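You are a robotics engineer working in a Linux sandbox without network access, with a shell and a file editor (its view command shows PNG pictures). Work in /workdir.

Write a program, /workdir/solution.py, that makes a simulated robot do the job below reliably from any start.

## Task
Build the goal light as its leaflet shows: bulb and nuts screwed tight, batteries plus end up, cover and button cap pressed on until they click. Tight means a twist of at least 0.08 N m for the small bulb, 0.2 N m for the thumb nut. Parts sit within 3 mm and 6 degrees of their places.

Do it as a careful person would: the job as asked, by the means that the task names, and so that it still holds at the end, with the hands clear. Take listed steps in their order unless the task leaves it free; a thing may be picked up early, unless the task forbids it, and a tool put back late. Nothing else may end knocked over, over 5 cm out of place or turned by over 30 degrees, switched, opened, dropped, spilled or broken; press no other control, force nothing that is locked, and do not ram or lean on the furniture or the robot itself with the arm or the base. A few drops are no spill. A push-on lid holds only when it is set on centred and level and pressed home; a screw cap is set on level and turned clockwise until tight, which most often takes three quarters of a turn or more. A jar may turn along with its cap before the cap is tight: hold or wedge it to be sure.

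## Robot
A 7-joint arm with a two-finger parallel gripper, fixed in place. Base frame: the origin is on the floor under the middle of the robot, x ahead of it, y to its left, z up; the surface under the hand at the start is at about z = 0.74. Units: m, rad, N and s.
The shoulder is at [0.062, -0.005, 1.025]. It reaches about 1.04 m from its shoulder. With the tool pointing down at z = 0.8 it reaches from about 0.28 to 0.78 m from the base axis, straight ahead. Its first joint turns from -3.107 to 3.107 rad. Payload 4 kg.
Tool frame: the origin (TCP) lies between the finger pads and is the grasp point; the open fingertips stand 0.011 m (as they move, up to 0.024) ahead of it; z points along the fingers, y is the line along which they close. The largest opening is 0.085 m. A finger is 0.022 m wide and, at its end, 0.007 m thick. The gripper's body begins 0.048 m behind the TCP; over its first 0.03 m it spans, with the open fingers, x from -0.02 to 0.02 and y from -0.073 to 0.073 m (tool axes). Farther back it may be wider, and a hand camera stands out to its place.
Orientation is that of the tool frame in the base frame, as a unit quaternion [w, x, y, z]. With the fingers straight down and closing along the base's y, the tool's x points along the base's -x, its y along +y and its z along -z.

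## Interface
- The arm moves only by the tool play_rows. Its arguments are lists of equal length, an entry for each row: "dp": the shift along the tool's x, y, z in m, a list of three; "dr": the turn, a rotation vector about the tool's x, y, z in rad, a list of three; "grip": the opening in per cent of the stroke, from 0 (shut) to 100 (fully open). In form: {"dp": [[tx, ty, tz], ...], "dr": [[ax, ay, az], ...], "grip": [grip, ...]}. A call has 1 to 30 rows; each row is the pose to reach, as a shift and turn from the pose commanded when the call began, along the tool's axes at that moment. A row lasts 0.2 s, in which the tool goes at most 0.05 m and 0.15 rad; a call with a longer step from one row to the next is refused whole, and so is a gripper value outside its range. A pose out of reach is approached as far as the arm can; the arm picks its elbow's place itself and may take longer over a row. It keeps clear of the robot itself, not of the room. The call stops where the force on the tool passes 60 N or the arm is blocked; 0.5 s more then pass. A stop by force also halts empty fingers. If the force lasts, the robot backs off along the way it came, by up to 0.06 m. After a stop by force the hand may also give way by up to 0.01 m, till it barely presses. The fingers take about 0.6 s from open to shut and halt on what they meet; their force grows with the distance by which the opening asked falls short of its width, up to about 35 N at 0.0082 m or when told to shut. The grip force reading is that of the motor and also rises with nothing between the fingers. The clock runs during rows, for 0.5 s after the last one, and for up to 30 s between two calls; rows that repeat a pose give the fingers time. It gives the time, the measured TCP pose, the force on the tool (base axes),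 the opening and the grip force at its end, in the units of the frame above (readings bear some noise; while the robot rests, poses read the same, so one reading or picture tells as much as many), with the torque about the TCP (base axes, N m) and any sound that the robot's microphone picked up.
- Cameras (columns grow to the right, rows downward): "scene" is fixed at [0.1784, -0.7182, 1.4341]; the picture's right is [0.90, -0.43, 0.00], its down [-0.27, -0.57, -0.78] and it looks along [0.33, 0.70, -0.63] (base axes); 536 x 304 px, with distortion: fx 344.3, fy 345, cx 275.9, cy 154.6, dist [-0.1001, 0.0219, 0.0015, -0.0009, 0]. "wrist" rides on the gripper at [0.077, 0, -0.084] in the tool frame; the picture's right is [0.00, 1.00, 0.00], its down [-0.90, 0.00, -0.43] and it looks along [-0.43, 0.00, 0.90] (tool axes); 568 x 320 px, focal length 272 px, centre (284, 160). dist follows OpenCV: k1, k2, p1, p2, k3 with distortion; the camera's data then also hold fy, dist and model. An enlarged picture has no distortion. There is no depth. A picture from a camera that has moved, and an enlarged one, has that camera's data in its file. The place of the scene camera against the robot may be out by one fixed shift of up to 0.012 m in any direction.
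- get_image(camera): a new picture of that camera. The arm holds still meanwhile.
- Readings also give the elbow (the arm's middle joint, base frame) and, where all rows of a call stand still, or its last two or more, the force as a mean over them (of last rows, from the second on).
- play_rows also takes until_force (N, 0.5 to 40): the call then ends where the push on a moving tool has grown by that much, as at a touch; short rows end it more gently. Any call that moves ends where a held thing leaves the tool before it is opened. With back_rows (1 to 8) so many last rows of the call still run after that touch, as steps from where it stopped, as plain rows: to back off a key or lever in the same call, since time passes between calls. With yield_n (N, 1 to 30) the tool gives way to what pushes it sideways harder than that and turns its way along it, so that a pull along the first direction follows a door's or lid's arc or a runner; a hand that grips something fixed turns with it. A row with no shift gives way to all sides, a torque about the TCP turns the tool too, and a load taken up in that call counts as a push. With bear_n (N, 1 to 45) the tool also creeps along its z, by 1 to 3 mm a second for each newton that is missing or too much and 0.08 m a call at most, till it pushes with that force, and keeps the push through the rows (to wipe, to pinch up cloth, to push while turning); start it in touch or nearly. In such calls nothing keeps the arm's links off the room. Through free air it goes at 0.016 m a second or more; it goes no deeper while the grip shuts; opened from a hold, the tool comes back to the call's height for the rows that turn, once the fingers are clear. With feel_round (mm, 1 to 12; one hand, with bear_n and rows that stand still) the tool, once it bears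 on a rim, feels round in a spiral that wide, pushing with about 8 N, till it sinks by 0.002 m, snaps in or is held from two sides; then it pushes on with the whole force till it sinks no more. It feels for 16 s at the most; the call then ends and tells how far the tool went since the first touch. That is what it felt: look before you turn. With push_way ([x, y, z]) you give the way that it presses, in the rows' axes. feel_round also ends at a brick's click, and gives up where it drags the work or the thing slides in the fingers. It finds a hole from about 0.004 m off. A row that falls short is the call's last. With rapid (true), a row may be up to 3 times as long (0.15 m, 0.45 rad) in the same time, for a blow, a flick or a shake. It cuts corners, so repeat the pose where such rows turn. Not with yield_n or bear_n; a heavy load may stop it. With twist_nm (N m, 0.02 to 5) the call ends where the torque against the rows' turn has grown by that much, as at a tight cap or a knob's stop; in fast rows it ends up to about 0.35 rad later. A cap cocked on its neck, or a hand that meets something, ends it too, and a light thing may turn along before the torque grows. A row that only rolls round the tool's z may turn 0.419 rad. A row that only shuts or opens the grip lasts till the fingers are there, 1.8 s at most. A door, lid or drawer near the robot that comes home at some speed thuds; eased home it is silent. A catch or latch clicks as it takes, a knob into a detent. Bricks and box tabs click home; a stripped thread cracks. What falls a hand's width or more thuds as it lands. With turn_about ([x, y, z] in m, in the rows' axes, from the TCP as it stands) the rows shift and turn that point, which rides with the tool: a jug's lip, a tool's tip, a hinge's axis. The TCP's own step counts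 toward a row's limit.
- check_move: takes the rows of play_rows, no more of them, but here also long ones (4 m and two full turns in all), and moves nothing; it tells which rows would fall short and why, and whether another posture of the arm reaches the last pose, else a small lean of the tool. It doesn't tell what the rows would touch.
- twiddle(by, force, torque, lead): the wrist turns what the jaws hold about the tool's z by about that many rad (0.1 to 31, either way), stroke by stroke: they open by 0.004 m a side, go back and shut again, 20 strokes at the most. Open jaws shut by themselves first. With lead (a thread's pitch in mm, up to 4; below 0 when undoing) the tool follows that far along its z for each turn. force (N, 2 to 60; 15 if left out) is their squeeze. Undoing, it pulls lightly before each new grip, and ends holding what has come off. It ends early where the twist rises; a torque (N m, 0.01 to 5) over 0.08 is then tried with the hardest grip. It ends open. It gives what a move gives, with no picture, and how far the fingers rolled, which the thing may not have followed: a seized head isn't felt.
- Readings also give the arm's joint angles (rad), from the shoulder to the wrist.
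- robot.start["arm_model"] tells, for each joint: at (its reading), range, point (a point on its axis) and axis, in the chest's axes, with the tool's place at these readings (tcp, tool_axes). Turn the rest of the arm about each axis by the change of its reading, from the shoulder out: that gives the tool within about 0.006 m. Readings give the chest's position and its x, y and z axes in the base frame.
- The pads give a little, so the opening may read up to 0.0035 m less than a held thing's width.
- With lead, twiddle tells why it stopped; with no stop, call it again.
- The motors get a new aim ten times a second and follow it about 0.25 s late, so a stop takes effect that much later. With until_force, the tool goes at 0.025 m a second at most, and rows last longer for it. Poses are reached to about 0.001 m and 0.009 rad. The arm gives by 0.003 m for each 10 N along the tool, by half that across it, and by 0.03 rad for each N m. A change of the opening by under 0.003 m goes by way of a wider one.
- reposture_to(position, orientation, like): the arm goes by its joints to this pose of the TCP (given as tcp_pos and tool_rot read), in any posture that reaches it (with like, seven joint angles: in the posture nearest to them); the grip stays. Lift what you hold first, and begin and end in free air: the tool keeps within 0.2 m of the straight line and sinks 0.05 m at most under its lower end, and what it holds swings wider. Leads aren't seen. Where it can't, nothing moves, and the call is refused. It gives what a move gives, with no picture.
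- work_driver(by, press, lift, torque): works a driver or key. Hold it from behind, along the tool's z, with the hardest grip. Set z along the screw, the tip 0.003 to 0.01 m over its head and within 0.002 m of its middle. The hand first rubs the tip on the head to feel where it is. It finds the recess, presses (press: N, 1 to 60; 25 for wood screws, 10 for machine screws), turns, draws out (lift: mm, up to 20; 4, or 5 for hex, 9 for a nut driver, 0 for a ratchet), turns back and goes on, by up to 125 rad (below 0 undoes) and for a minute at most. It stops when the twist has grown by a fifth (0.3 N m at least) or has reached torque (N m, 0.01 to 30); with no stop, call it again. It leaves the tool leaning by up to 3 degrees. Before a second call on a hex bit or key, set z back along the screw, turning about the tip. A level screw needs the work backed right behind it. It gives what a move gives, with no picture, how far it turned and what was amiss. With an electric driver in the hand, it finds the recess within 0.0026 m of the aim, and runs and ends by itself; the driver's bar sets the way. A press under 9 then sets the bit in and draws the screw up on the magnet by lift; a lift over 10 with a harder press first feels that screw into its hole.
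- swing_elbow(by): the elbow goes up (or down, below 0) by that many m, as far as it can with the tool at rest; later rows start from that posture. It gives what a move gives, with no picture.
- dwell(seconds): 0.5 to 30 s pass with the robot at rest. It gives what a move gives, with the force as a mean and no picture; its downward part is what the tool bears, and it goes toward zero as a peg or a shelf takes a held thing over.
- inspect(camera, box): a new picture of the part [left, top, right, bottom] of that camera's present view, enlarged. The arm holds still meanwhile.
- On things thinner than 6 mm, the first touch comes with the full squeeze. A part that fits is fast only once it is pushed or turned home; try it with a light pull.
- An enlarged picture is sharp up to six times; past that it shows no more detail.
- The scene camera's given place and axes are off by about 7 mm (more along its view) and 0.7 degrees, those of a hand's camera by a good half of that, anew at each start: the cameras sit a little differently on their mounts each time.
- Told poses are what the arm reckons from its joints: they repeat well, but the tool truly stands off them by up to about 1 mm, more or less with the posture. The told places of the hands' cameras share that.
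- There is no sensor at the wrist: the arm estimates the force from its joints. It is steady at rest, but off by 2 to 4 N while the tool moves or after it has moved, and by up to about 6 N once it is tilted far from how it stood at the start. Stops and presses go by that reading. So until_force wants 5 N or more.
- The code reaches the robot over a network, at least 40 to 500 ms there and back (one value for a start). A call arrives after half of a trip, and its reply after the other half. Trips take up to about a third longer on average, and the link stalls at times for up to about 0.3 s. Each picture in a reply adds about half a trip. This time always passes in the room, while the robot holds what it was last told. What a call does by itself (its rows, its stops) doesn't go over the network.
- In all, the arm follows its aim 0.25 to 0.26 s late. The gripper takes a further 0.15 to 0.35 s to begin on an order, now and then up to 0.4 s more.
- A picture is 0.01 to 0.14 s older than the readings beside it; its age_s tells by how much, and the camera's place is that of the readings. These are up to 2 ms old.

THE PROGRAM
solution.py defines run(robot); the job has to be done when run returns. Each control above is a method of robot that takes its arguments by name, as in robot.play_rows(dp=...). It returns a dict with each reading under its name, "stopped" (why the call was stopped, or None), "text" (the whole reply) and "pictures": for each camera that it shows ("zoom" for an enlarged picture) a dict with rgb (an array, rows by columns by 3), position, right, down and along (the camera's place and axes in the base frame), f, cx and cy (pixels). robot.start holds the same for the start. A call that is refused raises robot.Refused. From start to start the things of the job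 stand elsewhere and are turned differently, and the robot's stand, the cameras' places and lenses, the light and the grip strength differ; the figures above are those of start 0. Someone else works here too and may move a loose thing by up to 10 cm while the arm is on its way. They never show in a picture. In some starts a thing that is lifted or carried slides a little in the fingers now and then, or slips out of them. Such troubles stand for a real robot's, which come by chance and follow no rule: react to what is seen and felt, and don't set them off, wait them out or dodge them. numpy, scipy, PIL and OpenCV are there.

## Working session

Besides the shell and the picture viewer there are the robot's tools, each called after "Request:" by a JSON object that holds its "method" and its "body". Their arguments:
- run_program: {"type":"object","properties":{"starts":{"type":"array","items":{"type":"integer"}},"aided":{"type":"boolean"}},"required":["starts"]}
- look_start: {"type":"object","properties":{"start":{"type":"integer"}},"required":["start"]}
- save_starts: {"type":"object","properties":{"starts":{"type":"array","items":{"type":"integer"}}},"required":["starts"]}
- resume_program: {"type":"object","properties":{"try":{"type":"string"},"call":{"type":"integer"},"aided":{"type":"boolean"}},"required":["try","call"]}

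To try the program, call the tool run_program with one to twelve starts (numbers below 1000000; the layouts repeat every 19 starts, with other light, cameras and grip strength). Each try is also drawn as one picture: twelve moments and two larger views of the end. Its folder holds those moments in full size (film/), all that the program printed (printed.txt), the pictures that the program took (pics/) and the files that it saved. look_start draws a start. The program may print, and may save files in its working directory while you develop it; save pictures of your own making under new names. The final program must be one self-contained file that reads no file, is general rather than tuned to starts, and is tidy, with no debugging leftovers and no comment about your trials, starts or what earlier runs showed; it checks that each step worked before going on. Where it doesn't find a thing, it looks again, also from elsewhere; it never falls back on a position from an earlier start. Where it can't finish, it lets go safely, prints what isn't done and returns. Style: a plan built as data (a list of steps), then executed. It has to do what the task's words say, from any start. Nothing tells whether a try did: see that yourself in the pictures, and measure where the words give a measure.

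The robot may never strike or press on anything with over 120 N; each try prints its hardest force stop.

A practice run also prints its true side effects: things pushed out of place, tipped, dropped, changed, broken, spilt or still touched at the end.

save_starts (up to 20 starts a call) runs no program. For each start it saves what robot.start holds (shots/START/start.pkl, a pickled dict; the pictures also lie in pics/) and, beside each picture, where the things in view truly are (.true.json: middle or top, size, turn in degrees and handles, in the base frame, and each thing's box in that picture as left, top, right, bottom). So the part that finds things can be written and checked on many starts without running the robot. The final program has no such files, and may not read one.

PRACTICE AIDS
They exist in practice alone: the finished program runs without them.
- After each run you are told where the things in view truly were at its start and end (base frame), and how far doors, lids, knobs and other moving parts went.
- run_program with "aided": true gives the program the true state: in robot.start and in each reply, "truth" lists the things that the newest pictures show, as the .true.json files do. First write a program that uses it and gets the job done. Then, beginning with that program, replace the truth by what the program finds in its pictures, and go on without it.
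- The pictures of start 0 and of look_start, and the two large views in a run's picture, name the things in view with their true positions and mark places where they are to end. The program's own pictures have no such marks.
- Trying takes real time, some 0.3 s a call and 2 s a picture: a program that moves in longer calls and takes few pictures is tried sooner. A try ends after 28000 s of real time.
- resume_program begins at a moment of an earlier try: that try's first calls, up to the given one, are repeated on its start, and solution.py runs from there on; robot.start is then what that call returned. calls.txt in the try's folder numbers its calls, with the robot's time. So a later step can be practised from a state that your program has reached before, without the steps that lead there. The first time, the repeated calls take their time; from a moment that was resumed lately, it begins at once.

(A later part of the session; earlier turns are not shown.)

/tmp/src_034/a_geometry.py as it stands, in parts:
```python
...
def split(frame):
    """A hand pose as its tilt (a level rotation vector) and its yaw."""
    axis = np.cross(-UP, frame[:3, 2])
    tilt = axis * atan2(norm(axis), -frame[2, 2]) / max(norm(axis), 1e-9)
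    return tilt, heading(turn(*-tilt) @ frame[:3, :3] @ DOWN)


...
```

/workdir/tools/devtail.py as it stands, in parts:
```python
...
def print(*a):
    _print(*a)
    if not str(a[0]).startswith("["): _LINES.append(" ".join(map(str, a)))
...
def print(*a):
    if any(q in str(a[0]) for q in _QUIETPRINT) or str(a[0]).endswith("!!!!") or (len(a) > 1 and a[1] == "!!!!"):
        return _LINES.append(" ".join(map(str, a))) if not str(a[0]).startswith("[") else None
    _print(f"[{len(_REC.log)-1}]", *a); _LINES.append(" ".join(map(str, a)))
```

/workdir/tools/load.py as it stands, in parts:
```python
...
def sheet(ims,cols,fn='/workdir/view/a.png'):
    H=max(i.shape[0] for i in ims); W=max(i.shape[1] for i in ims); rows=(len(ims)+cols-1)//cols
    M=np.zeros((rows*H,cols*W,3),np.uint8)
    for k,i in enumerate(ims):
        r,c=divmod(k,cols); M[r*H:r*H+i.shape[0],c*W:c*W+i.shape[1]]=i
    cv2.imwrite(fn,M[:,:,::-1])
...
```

Request:
{"method": "run_program", "body": {"starts": [83,84,85,86,87,88,89,90,91,92,93,94]}}

```text
start 83: the program ran to its end; ended at 1309 s after 539 calls; force stops 0; side effects: none; picture: runs/035_start83/film.png
truly, at the start (base frame, m): lamp reflector middle [0.731, 0.081, 0.768], turned 80.0 degrees; red lens middle [0.752, 0.342, 0.786], turned -27.0 degrees; wire guard middle [0.536, 0.552, 0.798], turned 91.0 degrees; blue battery middle [0.647, -0.148, 0.765], turned -2.0 degrees; blue battery middle [0.487, 0.056, 0.765], turned 94.0 degrees; small bulb middle [0.744, 0.167, 0.764], turned 163.0 degrees; thumb nut middle [0.375, -0.001, 0.747], turned 155.0 degrees; thumb nut middle [0.656, -0.234, 0.747], turned 149.0 degrees; battery cover middle [0.365, -0.142, 0.758], turned 137.0 degrees; yellow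 button cap middle [0.729, -0.065, 0.749], turned -97.0 degrees; neck spring middle [0.6, -0.435, 0.855], turned to 0.0 degrees (shut 0.0, open 10.0); tiny puck middle [0.585, -0.36, 0.745], turned -90.0 degrees; goalie body middle [0.594, -0.435, 0.786], turned -90.0 degrees; goal light base middle [0.62, 0.087, 0.769], turned -90.0 degrees; bobblehead plinth middle [0.605, -0.55, 0.752], turned -90.0 degrees
truly, at the end (base frame, m): red lens middle [0.617, 0.135, 0.814], turned -53.0 degrees; wire guard middle [0.618, 0.136, 0.826], turned 90.0 degrees; thumb nut middle [0.617, 0.205, 0.779], turned -112.0 degrees; thumb nut middle [0.618, 0.065, 0.779], turned 82.0 degrees; battery cover middle [0.648, -0.007, 0.807], turned -90.0 degrees; yellow button cap middle [0.586, -0.007, 0.781], turned -90.0 degrees; goal light base middle [0.618, 0.088, 0.769], turned -90.0 degrees; bulb rest middle [0.585, 0.285, 0.749], turned -90.0 degrees
truly, parts that move: neck spring turns from 0 (shut) to 10 (open) degrees: 0 at the start, 0 to 0 on the way, 0 at the end
While trying to put in the first battery: a move was cut short (stopped in row 5: the held thing left the tool; the commanded pose is now the measured one).
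While trying to press on the cover: a move was cut short (stopped in row 11: the held thing left the tool; the commanded pose is now the measured one).

start 84: the program ran to its end; ended at 789 s after 340 calls; force stops 0; side effects: none; picture: runs/035_start84/film.png
truly, at the start (base frame, m): lamp reflector middle [0.405, 0.265, 0.768], turned -3.0 degrees; red lens middle [0.701, 0.297, 0.786], turned -105.0 degrees; wire guard middle [0.558, 0.486, 0.798], turned -105.0 degrees; blue battery middle [0.622, -0.356, 0.765], turned -138.0 degrees; blue battery middle [0.45, 0.056, 0.765], turned 126.0 degrees; small bulb middle [0.474, 0.185, 0.764], turned 113.0 degrees; thumb nut middle [0.68, 0.073, 0.747], turned -4.0 degrees; thumb nut middle [0.475, -0.035, 0.747], turned 23.0 degrees; battery cover middle [0.556, -0.163, 0.758], turned 150.0 degrees; yellow button cap middle [0.55, -0.285, 0.749], turned 71.0 degrees; goal light base middle [0.57, 0.087, 0.769], turned -90.0 degrees; tiny puck middle [0.535, -0.36, 0.745], turned -90.0 degrees; goal light leaflet middle [0.858, 0.027, 0.873], turned -95.0 degrees; goalie body middle [0.544, -0.435, 0.786], turned -90.0 degrees; bulb rest middle [0.535, 0.285, 0.749], turned -90.0 degrees
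truly, at the end (base frame, m): red lens middle [0.57, 0.135, 0.814], turned -127.0 degrees; wire guard middle [0.571, 0.135, 0.826], turned -90.0 degrees; thumb nut middle [0.57, 0.205, 0.779], turned -1.0 degrees; thumb nut middle [0.569, 0.065, 0.779], turned -45.0 degrees; battery cover middle [0.599, -0.007, 0.807], turned 90.0 degrees; yellow button cap middle [0.537, -0.007, 0.782], turned 101.0 degrees; goal light base middle [0.57, 0.088, 0.769], turned -90.0 degrees; bulb rest middle [0.535, 0.285, 0.749], turned -90.0 degrees; goal light leaflet middle [0.858, 0.027, 0.873], turned -95.0 degrees
truly, parts that move: neck spring turns from 0 (shut) to 10 (open) degrees: 0 at the start, 0 to 0 on the way, 0 at the end

start 85: the program ran to its end; ended at 942 s after 425 calls; force stops 0; side effects: none; picture: runs/035_start85/film.png
truly, at the start (base frame, m): lamp reflector middle [0.397, 0.161, 0.768], turned -159.0 degrees; red lens middle [0.786, 0.27, 0.786], turned -137.0 degrees; wire guard middle [0.54, 0.301, 0.798], turned 1.0 degrees; blue battery middle [0.4, 0.001, 0.765], turned -62.0 degrees; blue battery middle [0.618, -0.264, 0.765], turned 2.0 degrees; small bulb middle [0.671, 0.007, 0.764], turned -91.0 degrees; thumb nut middle [0.57, -0.257, 0.747], turned 58.0 degrees; thumb nut middle [0.496, -0.222, 0.747], turned 154.0 degrees; battery cover middle [0.783, -0.364, 0.758], turned 67.0 degrees; yellow button cap middle [0.444, -0.353, 0.749], turned -59.0 degrees; bulb rest middle [0.535, 0.185, 0.749], turned -90.0 degrees; goal light base middle [0.57, -0.013, 0.769], turned -90.0 degrees
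truly, at the end (base frame, m): red lens middle [0.57, 0.036, 0.814], turned -115.0 degrees; wire guard middle [0.57, 0.036, 0.826], turned -91.0 degrees; thumb nut middle [0.569, -0.034, 0.779], turned -3.0 degrees; thumb nut middle [0.57, 0.106, 0.779], turned -74.0 degrees; battery cover middle [0.598, -0.106, 0.807], turned 89.0 degrees; yellow button cap middle [0.536, -0.106, 0.781], turned -15.0 degrees; goal light base middle [0.569, -0.012, 0.769], turned -90.0 degrees; bulb rest middle [0.535, 0.185, 0.749], turned -90.0 degrees; goal light leaflet middle [0.826, -0.012, 0.873], turned -94.0 degrees
truly, parts that move: neck spring turns from 0 (shut) to 10 (open) degrees: 0 at the start, 0 to 0 on the way, 0 at the end
While trying to set the guard: a move was cut short (stopped in row 7: the held thing left the tool; the commanded pose is now the measured one).

start 86: the program ran to its end; ended at 905 s after 428 calls; force stops 0; side effects: none; picture: runs/035_start86/film.png
truly, at the start (base frame, m): lamp reflector middle [0.458, 0.221, 0.768], turned 154.0 degrees; red lens middle [0.695, 0.373, 0.786], turned -67.0 degrees; wire guard middle [0.494, 0.438, 0.798], turned 14.0 degrees; blue battery middle [0.437, 0.084, 0.765], turned -4.0 degrees; blue battery middle [0.681, -0.07, 0.765], turned -95.0 degrees; small bulb middle [0.582, 0.547, 0.764], turned -56.0 degrees; thumb nut middle [0.684, 0.101, 0.747], turned 174.0 degrees; thumb nut middle [0.453, -0.049, 0.747], turned 0.0 degrees; battery cover middle [0.553, -0.19, 0.758], turned -43.0 degrees; yellow button cap middle [0.397, -0.2, 0.749], turned 87.0 degrees; goal light base middle [0.57, 0.137, 0.769], turned -90.0 degrees; bulb rest middle [0.535,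 0.335, 0.749], turned -90.0 degrees
truly, at the end (base frame, m): red lens middle [0.568, 0.185, 0.814], turned -103.0 degrees; wire guard middle [0.569, 0.185, 0.826], turned -91.0 degrees; thumb nut middle [0.569, 0.255, 0.779], turned -163.0 degrees; thumb nut middle [0.567, 0.115, 0.779], turned -74.0 degrees; battery cover middle [0.596, 0.043, 0.807], turned -91.0 degrees; yellow button cap middle [0.534, 0.044, 0.781], turned 116.0 degrees; goal light base middle [0.568, 0.138, 0.769], turned -91.0 degrees; bulb rest middle [0.535, 0.335, 0.749], turned -90.0 degrees; goal light leaflet middle [0.863, 0.117, 0.873], turned -90.0 degrees
truly, parts that move: neck spring turns from 0 (shut) to 10 (open) degrees: 0 at the start, 0 to 0 on the way, 0 at the end
While trying to put in the second battery: a move was cut short (stopped in row 1: the held thing left the tool; the commanded pose is now the measured one).

start 87: the program ran to its end; ended at 846 s after 366 calls; force stops 0; side effects: none; picture: runs/035_start87/film.png
truly, at the start (base frame, m): lamp reflector middle [0.562, 0.29, 0.768], turned 69.0 degrees; red lens middle [0.621, 0.45, 0.786], turned 152.0 degrees; wire guard middle [0.433, 0.444, 0.798], turned -84.0 degrees; blue battery middle [0.682, -0.186, 0.765], turned 163.0 degrees; blue battery middle [0.707, -0.256, 0.765], turned -78.0 degrees; small bulb middle [0.628, 0.057, 0.764], turned 169.0 degrees; thumb nut middle [0.35, -0.291, 0.747], turned 64.0 degrees; thumb nut middle [0.632, -0.098, 0.747], turned -155.0 degrees; battery cover middle [0.539, -0.183, 0.758], turned 175.0 degrees; yellow button cap middle [0.365, -0.056, 0.749], turned 135.0 degrees; bulb rest middle [0.485, 0.285, 0.749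], turned -90.0 degrees; goal light base middle [0.52, 0.087, 0.769], turned -90.0 degrees; goal light leaflet middle [0.811, 0.102, 0.873], turned -81.0 degrees
truly, at the end (base frame, m): red lens middle [0.519, 0.136, 0.814], turned 121.0 degrees; wire guard middle [0.52, 0.136, 0.826], turned -90.0 degrees; thumb nut middle [0.519, 0.066, 0.779], turned 20.0 degrees; thumb nut middle [0.52, 0.206, 0.779], turned -56.0 degrees; battery cover middle [0.549, -0.006, 0.807], turned 90.0 degrees; yellow button cap middle [0.487, -0.006, 0.782], turned 144.0 degrees; goal light base middle [0.519, 0.088, 0.769], turned -90.0 degrees; goal light leaflet middle [0.811, 0.102, 0.873], turned -81.0 degrees; bulb rest middle [0.485, 0.285, 0.749], turned -90.0 degrees
truly, parts that move: neck spring turns from 0 (shut) to 10 (open) degrees: 0 at the start, 0 to 0 on the way, 0 at the end

start 88: the program ran to its end; ended at 948 s after 411 calls; force stops 0; side effects: none; picture: runs/035_start88/film.png
truly, at the start (base frame, m): lamp reflector middle [0.403, 0.26, 0.768], turned 91.0 degrees; red lens middle [0.7, 0.206, 0.786], turned -177.0 degrees; wire guard middle [0.593, 0.587, 0.798], turned -32.0 degrees; blue battery middle [0.432, -0.221, 0.765], turned -11.0 degrees; blue battery middle [0.546, -0.134, 0.765], turned 40.0 degrees; small bulb middle [0.536, 0.464, 0.764], turned 155.0 degrees; thumb nut middle [0.473, 0.188, 0.747], turned 28.0 degrees; thumb nut middle [0.334, -0.064, 0.747], turned -74.0 degrees; battery cover middle [0.618, -0.103, 0.758], turned 82.0 degrees; yellow button cap middle [0.429, 0.072, 0.749], turned -160.0 degrees; goal light base middle [0.57, 0.137, 0.769], turned -90.0 degrees; bulb rest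 middle [0.535, 0.335, 0.749], turned -90.0 degrees
truly, at the end (base frame, m): red lens middle [0.569, 0.185, 0.814], turned 37.0 degrees; wire guard middle [0.57, 0.185, 0.826], turned -90.0 degrees; thumb nut middle [0.57, 0.255, 0.779], turned -26.0 degrees; thumb nut middle [0.569, 0.115, 0.779], turned -134.0 degrees; battery cover middle [0.598, 0.043, 0.807], turned 89.0 degrees; yellow button cap middle [0.536, 0.043, 0.781], turned -168.0 degrees; goal light base middle [0.569, 0.138, 0.769], turned -90.0 degrees; goal light leaflet middle [0.861, 0.094, 0.873], turned -95.0 degrees; bulb rest middle [0.535, 0.335, 0.749], turned -90.0 degrees
truly, parts that move: neck spring turns from 0 (shut) to 10 (open) degrees: 0 at the start, 0 to 0 on the way, 0 at the end
While trying to press on the cover: a move was cut short (stopped in row 7: the held thing left the tool; the commanded pose is now the measured one).

start 89: the program ran to its end; ended at 1430 s after 505 calls; force stops 0; side effects: none; picture: runs/035_start89/film.png
truly, at the start (base frame, m): lamp reflector middle [0.345, 0.228, 0.768], turned 10.0 degrees; red lens middle [0.758, 0.533, 0.786], turned -158.0 degrees; wire guard middle [0.481, 0.536, 0.798], turned 157.0 degrees; blue battery middle [0.73, -0.111, 0.765], turned 13.0 degrees; blue battery middle [0.724, 0.101, 0.765], turned -42.0 degrees; small bulb middle [0.75, 0.295, 0.764], turned -18.0 degrees; thumb nut middle [0.504, 0.125, 0.747], turned -129.0 degrees; thumb nut middle [0.523, -0.004, 0.747], turned -175.0 degrees; battery cover middle [0.66, -0.283, 0.758], turned -114.0 degrees; yellow button cap middle [0.578, -0.161, 0.749], turned 44.0 degrees; neck spring middle [0.6, -0.385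, 0.855], turned to 0.0 degrees (shut 0.0, open 10.0); tiny puck middle [0.585, -0.31, 0.745], turned -90.0 degrees; goalie body middle [0.594, -0.385, 0.786], turned -90.0 degrees; bobblehead plinth middle [0.605, -0.5, 0.752], turned -90.0 degrees; goal light base middle [0.62, 0.137, 0.769], turned -90.0 degrees
truly, at the end (base frame, m): red lens middle [0.618, 0.185, 0.814], turned 157.0 degrees; wire guard middle [0.618, 0.186, 0.826], turned 90.0 degrees; thumb nut middle [0.619, 0.255, 0.779], turned -29.0 degrees; thumb nut middle [0.618, 0.115, 0.779], turned 98.0 degrees; battery cover middle [0.647, 0.043, 0.807], turned 90.0 degrees; yellow button cap middle [0.585, 0.044, 0.781], turned 59.0 degrees; goal light base middle [0.618, 0.138, 0.769], turned -90.0 degrees; bulb rest middle [0.585, 0.335, 0.749], turned -90.0 degrees
truly, parts that move: neck spring turns from 0 (shut) to 10 (open) degrees: 0 at the start, 0 to 0 on the way, 0 at the end
While trying to set the guard: a move was cut short (stopped in row 7: the held thing left the tool; the commanded pose is now the measured one).
While trying to set the guard: the fingers did not close on the guard.
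While trying to press on the cover: a move was cut short (stopped in row 1: the held thing left the tool; the commanded pose is now the measured one).

start 90: the program ran to its end; ended at 887 s after 393 calls; force stops 0; side effects: none; picture: runs/035_start90/film.png
truly, at the start (base frame, m): lamp reflector middle [0.498, 0.191, 0.768], turned 139.0 degrees; red lens middle [0.777, 0.363, 0.786], turned 90.0 degrees; wire guard middle [0.747, 0.489, 0.798], turned -3.0 degrees; blue battery middle [0.714, -0.161, 0.765], turned 64.0 degrees; blue battery middle [0.536, -0.163, 0.765], turned 162.0 degrees; small bulb middle [0.732, 0.152, 0.764], turned 12.0 degrees; thumb nut middle [0.697, -0.297, 0.747], turned 149.0 degrees; thumb nut middle [0.448, 0.097, 0.747], turned 121.0 degrees; battery cover middle [0.401, -0.199, 0.758], turned 159.0 degrees; yellow button cap middle [0.724, -0.033, 0.749], turned 146.0 degrees; bulb rest middle [0.585, 0.235, 0.749], turned -90.0 degrees; goal light base middle [0.62, 0.037, 0.769], turned -90.0 degrees
truly, at the end (base frame, m): red lens middle [0.621, 0.085, 0.814], turned -11.0 degrees; wire guard middle [0.621, 0.086, 0.826], turned -90.0 degrees; thumb nut middle [0.62, 0.015, 0.779], turned 81.0 degrees; thumb nut middle [0.621, 0.155, 0.779], turned -161.0 degrees; battery cover middle [0.65, -0.057, 0.807], turned 89.0 degrees; yellow button cap middle [0.588, -0.057, 0.781], turned -64.0 degrees; goal light base middle [0.62, 0.037, 0.769], turned -90.0 degrees; bulb rest middle [0.585, 0.235, 0.749], turned -90.0 degrees; goal light leaflet middle [0.888, -0.014, 0.873], turned -88.0 degrees
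truly, parts that move: neck spring turns from 0 (shut) to 10 (open) degrees: 0 at the start, 0 to 0 on the way, 0 at the end

start 91: the program ran to its end; ended at 1221 s after 517 calls; force stops 0; side effects: none; picture: runs/035_start91/film.png
truly, at the start (base frame, m): lamp reflector middle [0.737, 0.191, 0.768], turned -1.0 degrees; red lens middle [0.402, 0.207, 0.786], turned 110.0 degrees; wire guard middle [0.675, 0.328, 0.798], turned 28.0 degrees; blue battery middle [0.703, -0.283, 0.765], turned 169.0 degrees; blue battery middle [0.734, -0.115, 0.765], turned 135.0 degrees; small bulb middle [0.729, -0.011, 0.764], turned -124.0 degrees; thumb nut middle [0.705, -0.231, 0.747], turned -155.0 degrees; thumb nut middle [0.61, -0.318, 0.747], turned -110.0 degrees; battery cover middle [0.524, -0.221, 0.758], turned 126.0 degrees; yellow button cap middle [0.758, -0.362, 0.749], turned -138.0 degrees; goal light base middle [0.62, -0.013, 0.769], turned -90.0 degrees; bulb rest middle [0.585, 0.185, 0.749], turned -90.0 degrees
truly, at the end (base frame, m): red lens middle [0.618, 0.035, 0.814], turned 79.0 degrees; wire guard middle [0.618, 0.035, 0.826], turned -90.0 degrees; thumb nut middle [0.618, 0.105, 0.779], turned 10.0 degrees; thumb nut middle [0.618, -0.035, 0.779], turned -170.0 degrees; battery cover middle [0.648, -0.107, 0.807], turned 90.0 degrees; yellow button cap middle [0.586, -0.107, 0.781], turned -110.0 degrees; goal light base middle [0.618, -0.013, 0.769], turned -90.0 degrees; bulb rest middle [0.585, 0.185, 0.749], turned -90.0 degrees
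truly, parts that move: neck spring turns from 0 (shut) to 10 (open) degrees: 0 at the start, 0 to 0 on the way, 0 at the end
While trying to set the guard: a move was cut short (stopped in row 7: the held thing left the tool; the commanded pose is now the measured one).
While trying to press on the button cap: a move was cut short (stopped in row 9: the held thing left the tool; the commanded pose is now the measured one).

start 92: the program ran to its end; ended at 852 s after 373 calls; force stops 0; side effects: none; picture: runs/035_start92/film.png
truly, at the start (base frame, m): lamp reflector middle [0.407, -0.058, 0.768], turned 179.0 degrees; red lens middle [0.657, 0.205, 0.786], turned -130.0 degrees; wire guard middle [0.445, 0.35, 0.798], turned 4.0 degrees; blue battery middle [0.799, -0.231, 0.765], turned -62.0 degrees; blue battery middle [0.515, -0.252, 0.765], turned 113.0 degrees; small bulb middle [0.459, 0.024, 0.764], turned -33.0 degrees; thumb nut middle [0.717, -0.341, 0.747], turned 163.0 degrees; thumb nut middle [0.684, -0.138, 0.747], turned -30.0 degrees; battery cover middle [0.711, -0.213, 0.758], turned 95.0 degrees; yellow button cap middle [0.434, -0.358, 0.749], turned -110.0 degrees; neck spring middle [0.55, -0.535, 0.855], turned to 0.0 degrees (shut 0.0, open 10.0); tiny puck middle [0.535, -0.46, 0.745], turned -90.0 degrees; goalie body middle [0.544, -0.535, 0.786], turned -90.0 degrees
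truly, at the end (base frame, m): red lens middle [0.569, 0.035, 0.814], turned -153.0 degrees; wire guard middle [0.569, 0.035, 0.826], turned -90.0 degrees; thumb nut middle [0.568, -0.035, 0.779], turned 115.0 degrees; thumb nut middle [0.568, 0.105, 0.779], turned 110.0 degrees; battery cover middle [0.598, -0.107, 0.807], turned 90.0 degrees; yellow button cap middle [0.536, -0.107, 0.781], turned -65.0 degrees; goal light base middle [0.568, -0.012, 0.769], turned -90.0 degrees; bulb rest middle [0.535, 0.185, 0.749], turned -90.0 degrees; goal light leaflet middle [0.859, 0.069, 0.873], turned -97.0 degrees
truly, parts that move: neck spring turns from 0 (shut) to 10 (open) degrees: 0 at the start, 0 to 0 on the way, 0 at the end

start 93: the program ran to its end; ended at 999 s after 464 calls; force stops 0; side effects: none; picture: runs/035_start93/film.png
truly, at the start (base frame, m): lamp reflector middle [0.497, 0.158, 0.768], turned -146.0 degrees; red lens middle [0.418, 0.314, 0.786], turned 152.0 degrees; wire guard middle [0.673, 0.557, 0.798], turned 156.0 degrees; blue battery middle [0.769, 0.07, 0.765], turned -15.0 degrees; blue battery middle [0.666, -0.163, 0.765], turned 153.0 degrees; small bulb middle [0.565, 0.212, 0.764], turned 119.0 degrees; thumb nut middle [0.73, -0.215, 0.747], turned -32.0 degrees; thumb nut middle [0.778, 0.015, 0.747], turned -106.0 degrees; battery cover middle [0.775, -0.068, 0.758], turned 98.0 degrees; yellow button cap middle [0.626, -0.064, 0.749], turned -126.0 degrees; bulb rest middle [0.635, 0.335, 0.749], turned -90.0 degrees; goal light base middle [0.67, 0.137, 0.769], turned -90.0 degrees
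truly, at the end (base frame, m): red lens middle [0.669, 0.185, 0.814], turned 101.0 degrees; wire guard middle [0.67, 0.185, 0.826], turned 90.0 degrees; thumb nut middle [0.669, 0.115, 0.779], turned -108.0 degrees; battery cover middle [0.699, 0.043, 0.807], turned -91.0 degrees; yellow button cap middle [0.637, 0.043, 0.781], turned -119.0 degrees; goal light base middle [0.67, 0.138, 0.769], turned -90.0 degrees; bulb rest middle [0.635, 0.335, 0.749], turned -90.0 degrees
truly, parts that move: neck spring turns from 0 (shut) to 10 (open) degrees: 0 at the start, 0 to 0 on the way, 0 at the end
While trying to set the lens: a move was cut short (stopped in row 6: the held thing left the tool; the commanded pose is now the measured one).

start 94: the program ran to its end; ended at 982 s after 413 calls; force stops 0; side effects: none; picture: runs/035_start94/film.png
truly, at the start (base frame, m): lamp reflector middle [0.618, 0.34, 0.768], turned -145.0 degrees; red lens middle [0.402, 0.216, 0.786], turned -17.0 degrees; wire guard middle [0.447, 0.465, 0.798], turned 21.0 degrees; blue battery middle [0.673, 0.099, 0.765], turned 75.0 degrees; blue battery middle [0.573, -0.034, 0.765], turned 12.0 degrees; small bulb middle [0.709, 0.422, 0.764], turned -136.0 degrees; thumb nut middle [0.692, -0.042, 0.747], turned 123.0 degrees; thumb nut middle [0.404, 0.069, 0.747], turned 79.0 degrees; battery cover middle [0.756, -0.142, 0.758], turned 22.0 degrees; yellow button cap middle [0.368, -0.009, 0.749], turned -124.0 degrees; neck spring middle [0.55, -0.385, 0.855], turned to 0.0 degrees (shut 0.0, open 10.0); goalie body middle [0.544, -0.385, 0.786], turned -90.0 degrees; tiny puck middle [0.535, -0.31, 0.745], turned -90.0 degrees; bobblehead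 plinth middle [0.555, -0.5, 0.752], turned -90.0 degrees; goal light base middle [0.57, 0.137, 0.769], turned -90.0 degrees
truly, at the end (base frame, m): red lens middle [0.567, 0.185, 0.814], turned -47.0 degrees; wire guard middle [0.567, 0.185, 0.826], turned -90.0 degrees; thumb nut middle [0.567, 0.115, 0.779], turned 59.0 degrees; thumb nut middle [0.567, 0.255, 0.779], turned 164.0 degrees; battery cover middle [0.597, 0.043, 0.807], turned -90.0 degrees; yellow button cap middle [0.535, 0.043, 0.781], turned -124.0 degrees; goal light base middle [0.567, 0.138, 0.769], turned -90.0 degrees; bulb rest middle [0.535, 0.335, 0.749], turned -90.0 degrees; goal light leaflet middle [0.85, 0.182, 0.873], turned -92.0 degrees
truly, parts that move: neck spring turns from 0 (shut) to 10 (open) degrees: 0 at the start, 0 to 0 on the way, 0 at the end
While trying to set the reflector: no reflector is where one was expected.
```

```bash
cd /workdir; ls runs/035_start93 runs/035_start93/film; ls runs/035_start93/pics | head -20; ls runs/035_start93/pics | wc -l; head -30 runs/035_start93/calls.txt; cat runs/035_start93/printed.txt; cat tools/load.py | head -80
```

```text
runs/035_start93:
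calls.txt
film
film.png
pics
printed.txt
solution.py

runs/035_start93/film:
00_0s.png
01_27s.png
02_71s.png
03_93s.png
04_177s.png
05_223s.png
06_316s.png
07_398s.png
08_562s.png
09_698s.png
10_915s.png
11_999s.png
000_scene.json
000_scene.png
000_wrist.json
000_wrist.png
006_wrist.json
006_wrist.png
009_wrist.json
009_wrist.png
011_wrist.json
011_wrist.png
013_wrist.json
013_wrist.png
016_wrist.json
016_wrist.png
018_wrist.json
018_wrist.png
020_wrist.json
020_wrist.png
023_wrist.json
023_wrist.png
252
1 7.9 s reposture_to
2 8.9 s play_rows
3 10.1 s play_rows
4 11.8 s play_rows
5 11.9 s get_image
6 14.3 s play_rows
7 14.4 s get_image
8 16.2 s play_rows
9 16.2 s get_image
10 18.4 s play_rows
11 18.5 s get_image
12 20.9 s play_rows
13 20.9 s get_image
14 23.3 s play_rows
15 23.4 s get_image
16 25.5 s play_rows
17 25.6 s get_image
18 27.2 s play_rows
19 27.3 s get_image
20 31.6 s play_rows
21 31.7 s inspect
22 35.1 s play_rows
23 35.2 s inspect
24 37.6 s play_rows
25 37.7 s inspect
26 41.2 s play_rows
27 41.3 s inspect
28 44.7 s play_rows
29 44.8 s inspect
30 47.2 s play_rows
While trying to set the lens: a move was cut short (stopped in row 6: the held thing left the tool; the commanded pose is now the measured one).
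import glob,pickle,types
_src=''.join(open(f).read() for f in sorted(glob.glob('/workdir/src/[a-z]_*.py')))
exec(compile(_src,'main','exec'))
np.set_printoptions(suppress=True,precision=2,linewidth=200)
def mkview(cam,item,opening=85):
    n,p,q,c=item[:4]
    return View(cam,c,pose(np.array(p)*1e3,Rotation.from_quat([*q[1:],q[0]]).as_matrix()),item[4] if len(item)>4 else opening)
def overlay(v,things,others=(),sc=1.5,gamma=0.8,mask=True):
    im=cv2.resize(((v.image/255).clip(0,1)**gamma*255).astype(np.uint8),None,fx=sc,fy=sc,interpolation=cv2.INTER_CUBIC)
    if mask:
        cs,_=cv2.findContours(cv2.resize((v.clear<.5).astype(np.uint8),im.shape[1::-1]),cv2.RETR_LIST,cv2.CHAIN_APPROX_NONE); cv2.drawContours(im,cs,-1,(0,255,255),1)
    for t in things:
        for u in (v.contour(t,[o for o in (*things,*others) if o is not t])[1]+.5)*sc-.5: cv2.circle(im,(int(round(u[0])),int(round(u[1]))),1,(0,255,0),-1)
    return im
def sheet(ims,cols,fn='/workdir/view/a.png'):
    H=max(i.shape[0] for i in ims); W=max(i.shape[1] for i in ims); rows=(len(ims)+cols-1)//cols
    M=np.zeros((rows*H,cols*W,3),np.uint8)
    for k,i in enumerate(ims):
        r,c=divmod(k,cols); M[r*H:r*H+i.shape[0],c*W:c*W+i.shape[1]]=i
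    cv2.imwrite(fn,M[:,:,::-1])
def unpack(o):
    if isinstance(o,dict) and o.get('pictures'):
        o=dict(o); o['pictures']={k:{**v,'rgb':cv2.imdecode(np.frombuffer(v['rgb'],np.uint8),cv2.IMREAD_UNCHANGED)} for k,v in o['pictures'].items()}
    return o
def readlog(run): return pickle.load(open(glob.glob(f'/workdir/runs/{run}*/log.pkl')[0],'rb'))
def logviews(log,cam):
    "call index -> View"
    out={}
    for i,(name,kw,o) in enumerate(log):
        if isinstance(o,str): continue
        if 'tcp_pos' in o:
            w,x,y,z=o['tool_rot']; tool=pose(1e3*np.array(o['tcp_pos']),Rotation.from_quat((x,y,z,w)).as_matrix()); op=1e3*o['opening']
        if name in('get_image','inspect') and kw['camera']=='wrist':
            out[i]=View(cam,list(unpack(o)['pictures'].values())[0],tool,op)
    return out
def note(*a,things=()): print(*[np.round(x,2).tolist() if isinstance(x,(np.ndarray,float,np.floating)) else x for x in a])

KINDS={k.name:k for k in (*LOOSE_KINDS,BASE)}
def logcam(log):
    cam=Camera(None); cam.mount,cam.wood=log[0][1]['camera']; return cam
def traced(log,k): return [(what,[Thing(KINDS[n],p) for n,p in ts]) for i,what,ts in log[0][1].get('trace',[]) if i==k]
def show(run,ks,cols=3,sc=0.9,pick=lambda ts:ts[:1],fn='/workdir/view/a.png'):
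    log=readlog(run); V=logviews(log,logcam(log)); ims=[]
    for k in ks:
        k=max(j for j in V if j<=k); im=overlay(V[k],[t for w,ts in traced(log,k) for t in pick(ts)],sc=sc,mask=False)
        cv2.putText(im,str(k),(4,16),0,0.55,(255,255,0),2); ims.append(im)
    sheet(ims,cols,fn)
```

View /workdir/runs/035_start93/film.png

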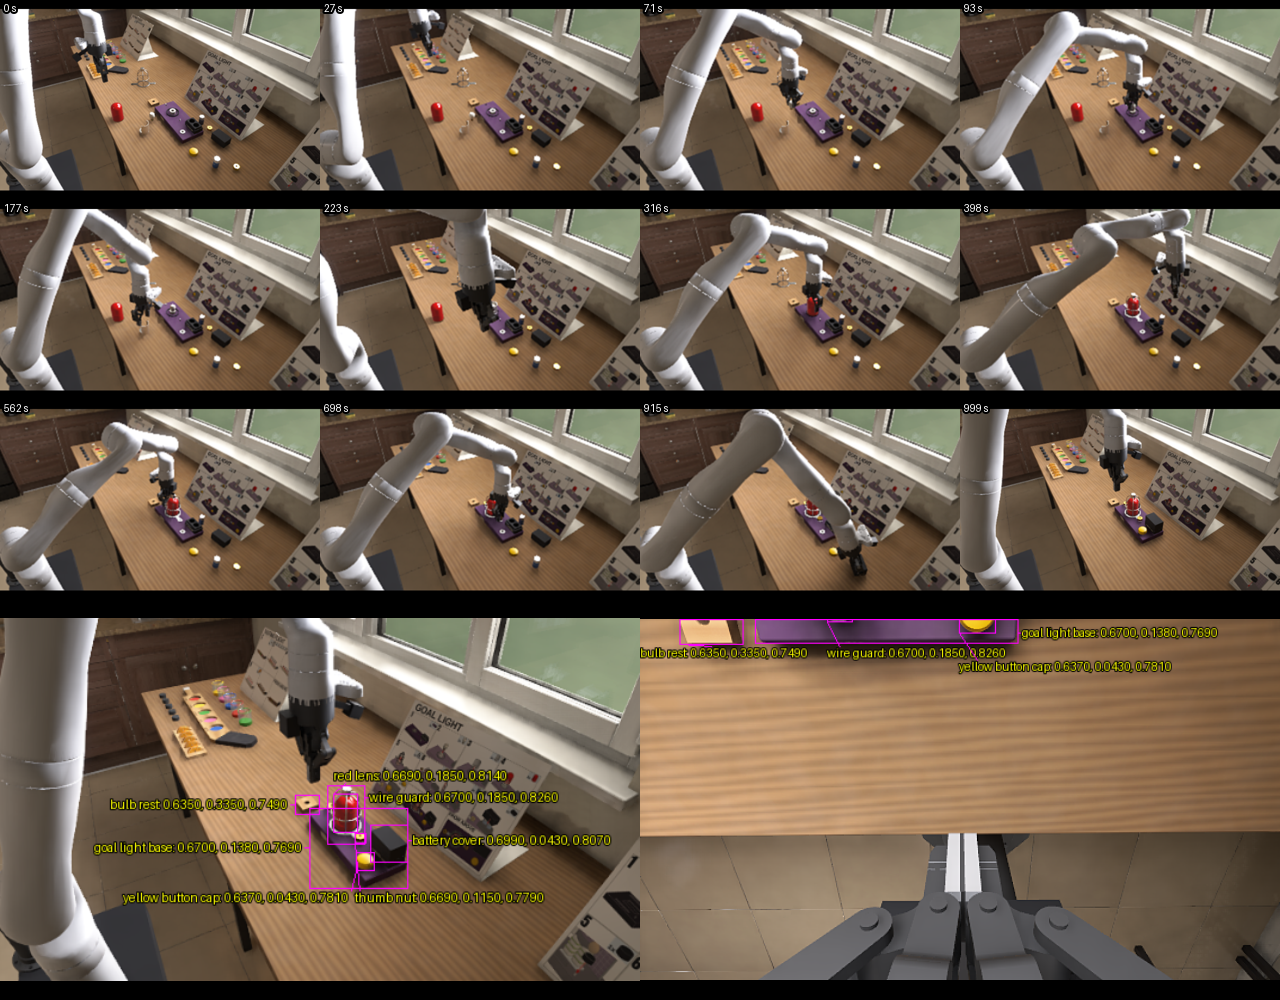

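```bash
cd /workdir && ls runs/035_start93/pics | grep zoom | head -3; cat $(ls runs/035_start93/pics/*zoom*.json | head -1); cat > dev/audit_final.py <<'E'
import sys,glob,json,cv2,numpy as np
from load import sheet
run=sys.argv[1]; what=sys.argv[2]; starts=sys.argv[3:]
def pics(s):
    out=[]
    for f in sorted(glob.glob(f'/workdir/runs/{run}_start{s}/pics/*zoom*.json')):
        j=json.load(open(f)); p,r,d,a=(np.array(j[k]) for k in('position','right','down','along'))
        z=-0.4313*d+0.9022*a; x=-0.9022*d-0.4313*a
        out.append((f[:-5]+'.png',1000*p-76.9*x+84.6*z))
    return out
for s in starts:
    print(s,[(f.split('/')[-1][:3],np.round(t).astype(int).tolist()) for f,t in pics(s)] if what=='list' else '')
E
tools/py dev/audit_final.py 035 list 93
```

```text
025_zoom.json
025_zoom.png
028_zoom.json
{"position": [0.7449, 0.1226, 1.0584], "right": [0.0018, -1.0, -0.0018], "down": [-0.9015, -0.0024, 0.4328], "along": [-0.4328, 0.0008, -0.9015], "f": 523.3, "cx": 302.3, "cy": 271.7, "age_s": 0.016}93 [('025', [668, 123, 974]), ('028', [668, 122, 974]), ('030', [669, 181, 834]), ('033', [668, 181, 834]), ('035', [668, 181, 834]), ('038', [668, 121, 973]), ('042', [564, 211, 911]), ('046', [564, 211, 823]), ('050', [564, 211, 787]), ('054', [669, 184, 858]), ('061', [669, 185, 838]), ('089', [669, 183, 861]), ('092', [496, 156, 908]), ('096', [496, 157, 828]), ('100', [496, 156, 772]), ('104', [670, 183, 862]), ('107', [670, 183, 823]), ('114', [670, 183, 869]), ('117', [416, 312, 904]), ('120', [416, 312, 860]), ('125', [418, 312, 792]), ('150', [669, 184, 906]), ('153', [432, 264, 953]), ('156', [456, 347, 953]), ('160', [370, 334, 953]), ('164', [670, 184, 869]), ('167', [418, 313, 904]), ('170', [418, 312, 860]), ('174', [417, 313, 792]), ('178', [669, 183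, 890]), ('184', [670, 184, 836]), ('194', [668, 184, 906]), ('197', [640, 526, 932]), ('200', [655, 539, 896]), ('204', [667, 551, 867]), ('213', [450, 347, 929]), ('216', [450, 347, 893]), ('220', [449, 346, 867]), ('224', [669, 183, 1000]), ('230', [669, 183, 915]), ('237', [669, 183, 930]), ('240', [766, 25, 912]), ('243', [775, 16, 792]), ('247', [776, 14, 767]), ('256', [539, 59, 912]), ('259', [539, 59, 791]), ('264', [539, 59, 767]), ('267', [669, 254, 840]), ('273', [669, 254, 816]), ('306', [669, 253, 832]), ('310', [728, -216, 912]), ('313', [729, -217, 791]), ('317', [729, -217, 767]), ('320', [669, 113, 838]), ('326', [670, 114, 815]), ('358', [670, 115, 832]), ('361', [742, 65, 911]), ('364', [758, 68, 827]), ('369', [765, 69, 796]), ('378', [511, 50, 906]), ('381', [564, 102, 907]), ('384', [495, 129, 907]), ('388', [526, 104, 912]), ('391', [526, 104, 826]), ('395', [526, 104, 797]), ('398', [699, 59, 882]), ('404', [698, 59, 864]), ('412', [698, 58, 865]), ('415', [665, -165, 912]), ('418', [666, -164, 826]), ('423', [665, -165, 797]), ('426', [698, 25, 893]), ('432', [698, 24, 863]), ('438', [698, 26, 866]), ('442', [720, -77, 893]), ('445', [757, -72, 805]), ('449', [773, -69, 767]), ('458', [666, -175, 908]), ('461', [665, -176, 808]), ('465', [666, -175, 776]), ('468', [699, 41, 871]), ('474', [698, 41, 842]), ('481', [698, 42, 870]), ('484', [625, -66, 909]), ('487', [625, -65, 792]), ('492', [626, -66, 767]), ('495', [637, 42, 837]), ('501', [636, 43, 817]), ('511', [637, 42, 835])]
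```

```bash
cd /workdir && cat > dev/audit_final.py <<'E'
import sys,glob,json,cv2,numpy as np
from load import sheet
run=sys.argv[1]
B={83:(618,136),84:(570,135),85:(570,36),86:(569,185),87:(520,136),88:(570,185),89:(618,186),90:(621,86),91:(618,35),92:(569,35),93:(670,185),94:(567,185)}
def pics(s):
    out=[]
    for f in sorted(glob.glob(f'/workdir/runs/{run}_start{s}/pics/*zoom*.json')):
        j=json.load(open(f)); p,r,d,a=(np.array(j[k]) for k in('position','right','down','along'))
        z=-0.4313*d+0.9022*a; x=-0.9022*d-0.4313*a
        out.append((f[:-5]+'.png',1000*p-76.9*x+84.6*z))
    return out
T={'refl':((0,0),869),'bat':((30,-158.5),865),'nut1':((0,70),831.5),'nut2':((0,-70),831.5)}
for what,(at,z) in T.items():
    ims=[]
    for s,b in B.items():
        c=[f for f,t in pics(s) if np.hypot(*(t[:2]-np.add(b,at)))<9 and abs(t[2]-z)<(1.6 if what!='refl' else 2.5)]
        print(what,s,[f.split('/')[-1][:3] for f in c])
        im=cv2.imread(c[-1])[:,:,::-1]; im=cv2.resize(((im/255.)**0.75*255).astype(np.uint8),(500,282),interpolation=cv2.INTER_AREA)
        cv2.putText(im,f"{s}:{c[-1].split('/')[-1][:3]}",(4,18),0,0.6,(255,255,0),2); ims.append(im)
    sheet(ims,3,f'/workdir/view/f_{what}.png')
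E
tools/py dev/audit_final.py 035
```

```text
refl 83 ['136']
refl 84 ['113']
refl 85 ['116']
refl 86 ['131']
refl 87 ['118']
refl 88 ['112']
refl 89 ['134']
refl 90 ['118']
refl 91 ['116']
refl 92 ['113']
refl 93 ['114', '164']
refl 94 ['189']
bat 83 ['449']
bat 84 ['314', '322']
bat 85 ['404']
bat 86 ['377', '415']
bat 87 ['349']
bat 88 ['354']
bat 89 ['451', '460']
bat 90 ['375', '384']
bat 91 ['413']
bat 92 ['352', '361']
bat 93 ['438']
bat 94 ['406']
nut1 83 ['284']
nut1 84 ['221']
nut1 85 ['298']
nut1 86 ['261']
nut1 87 ['242']
nut1 88 ['234']
nut1 89 ['363']
nut1 90 ['279']
nut1 91 ['295']
nut1 92 ['226']
nut1 93 ['306']
nut1 94 ['295']
nut2 83 ['336']
nut2 84 ['271']
nut2 85 ['349']
nut2 86 ['313']
nut2 87 ['295']
nut2 88 ['300']
nut2 89 ['408']
nut2 90 ['331']
nut2 91 ['344']
nut2 92 ['291']
nut2 93 ['358']
nut2 94 ['344']
```

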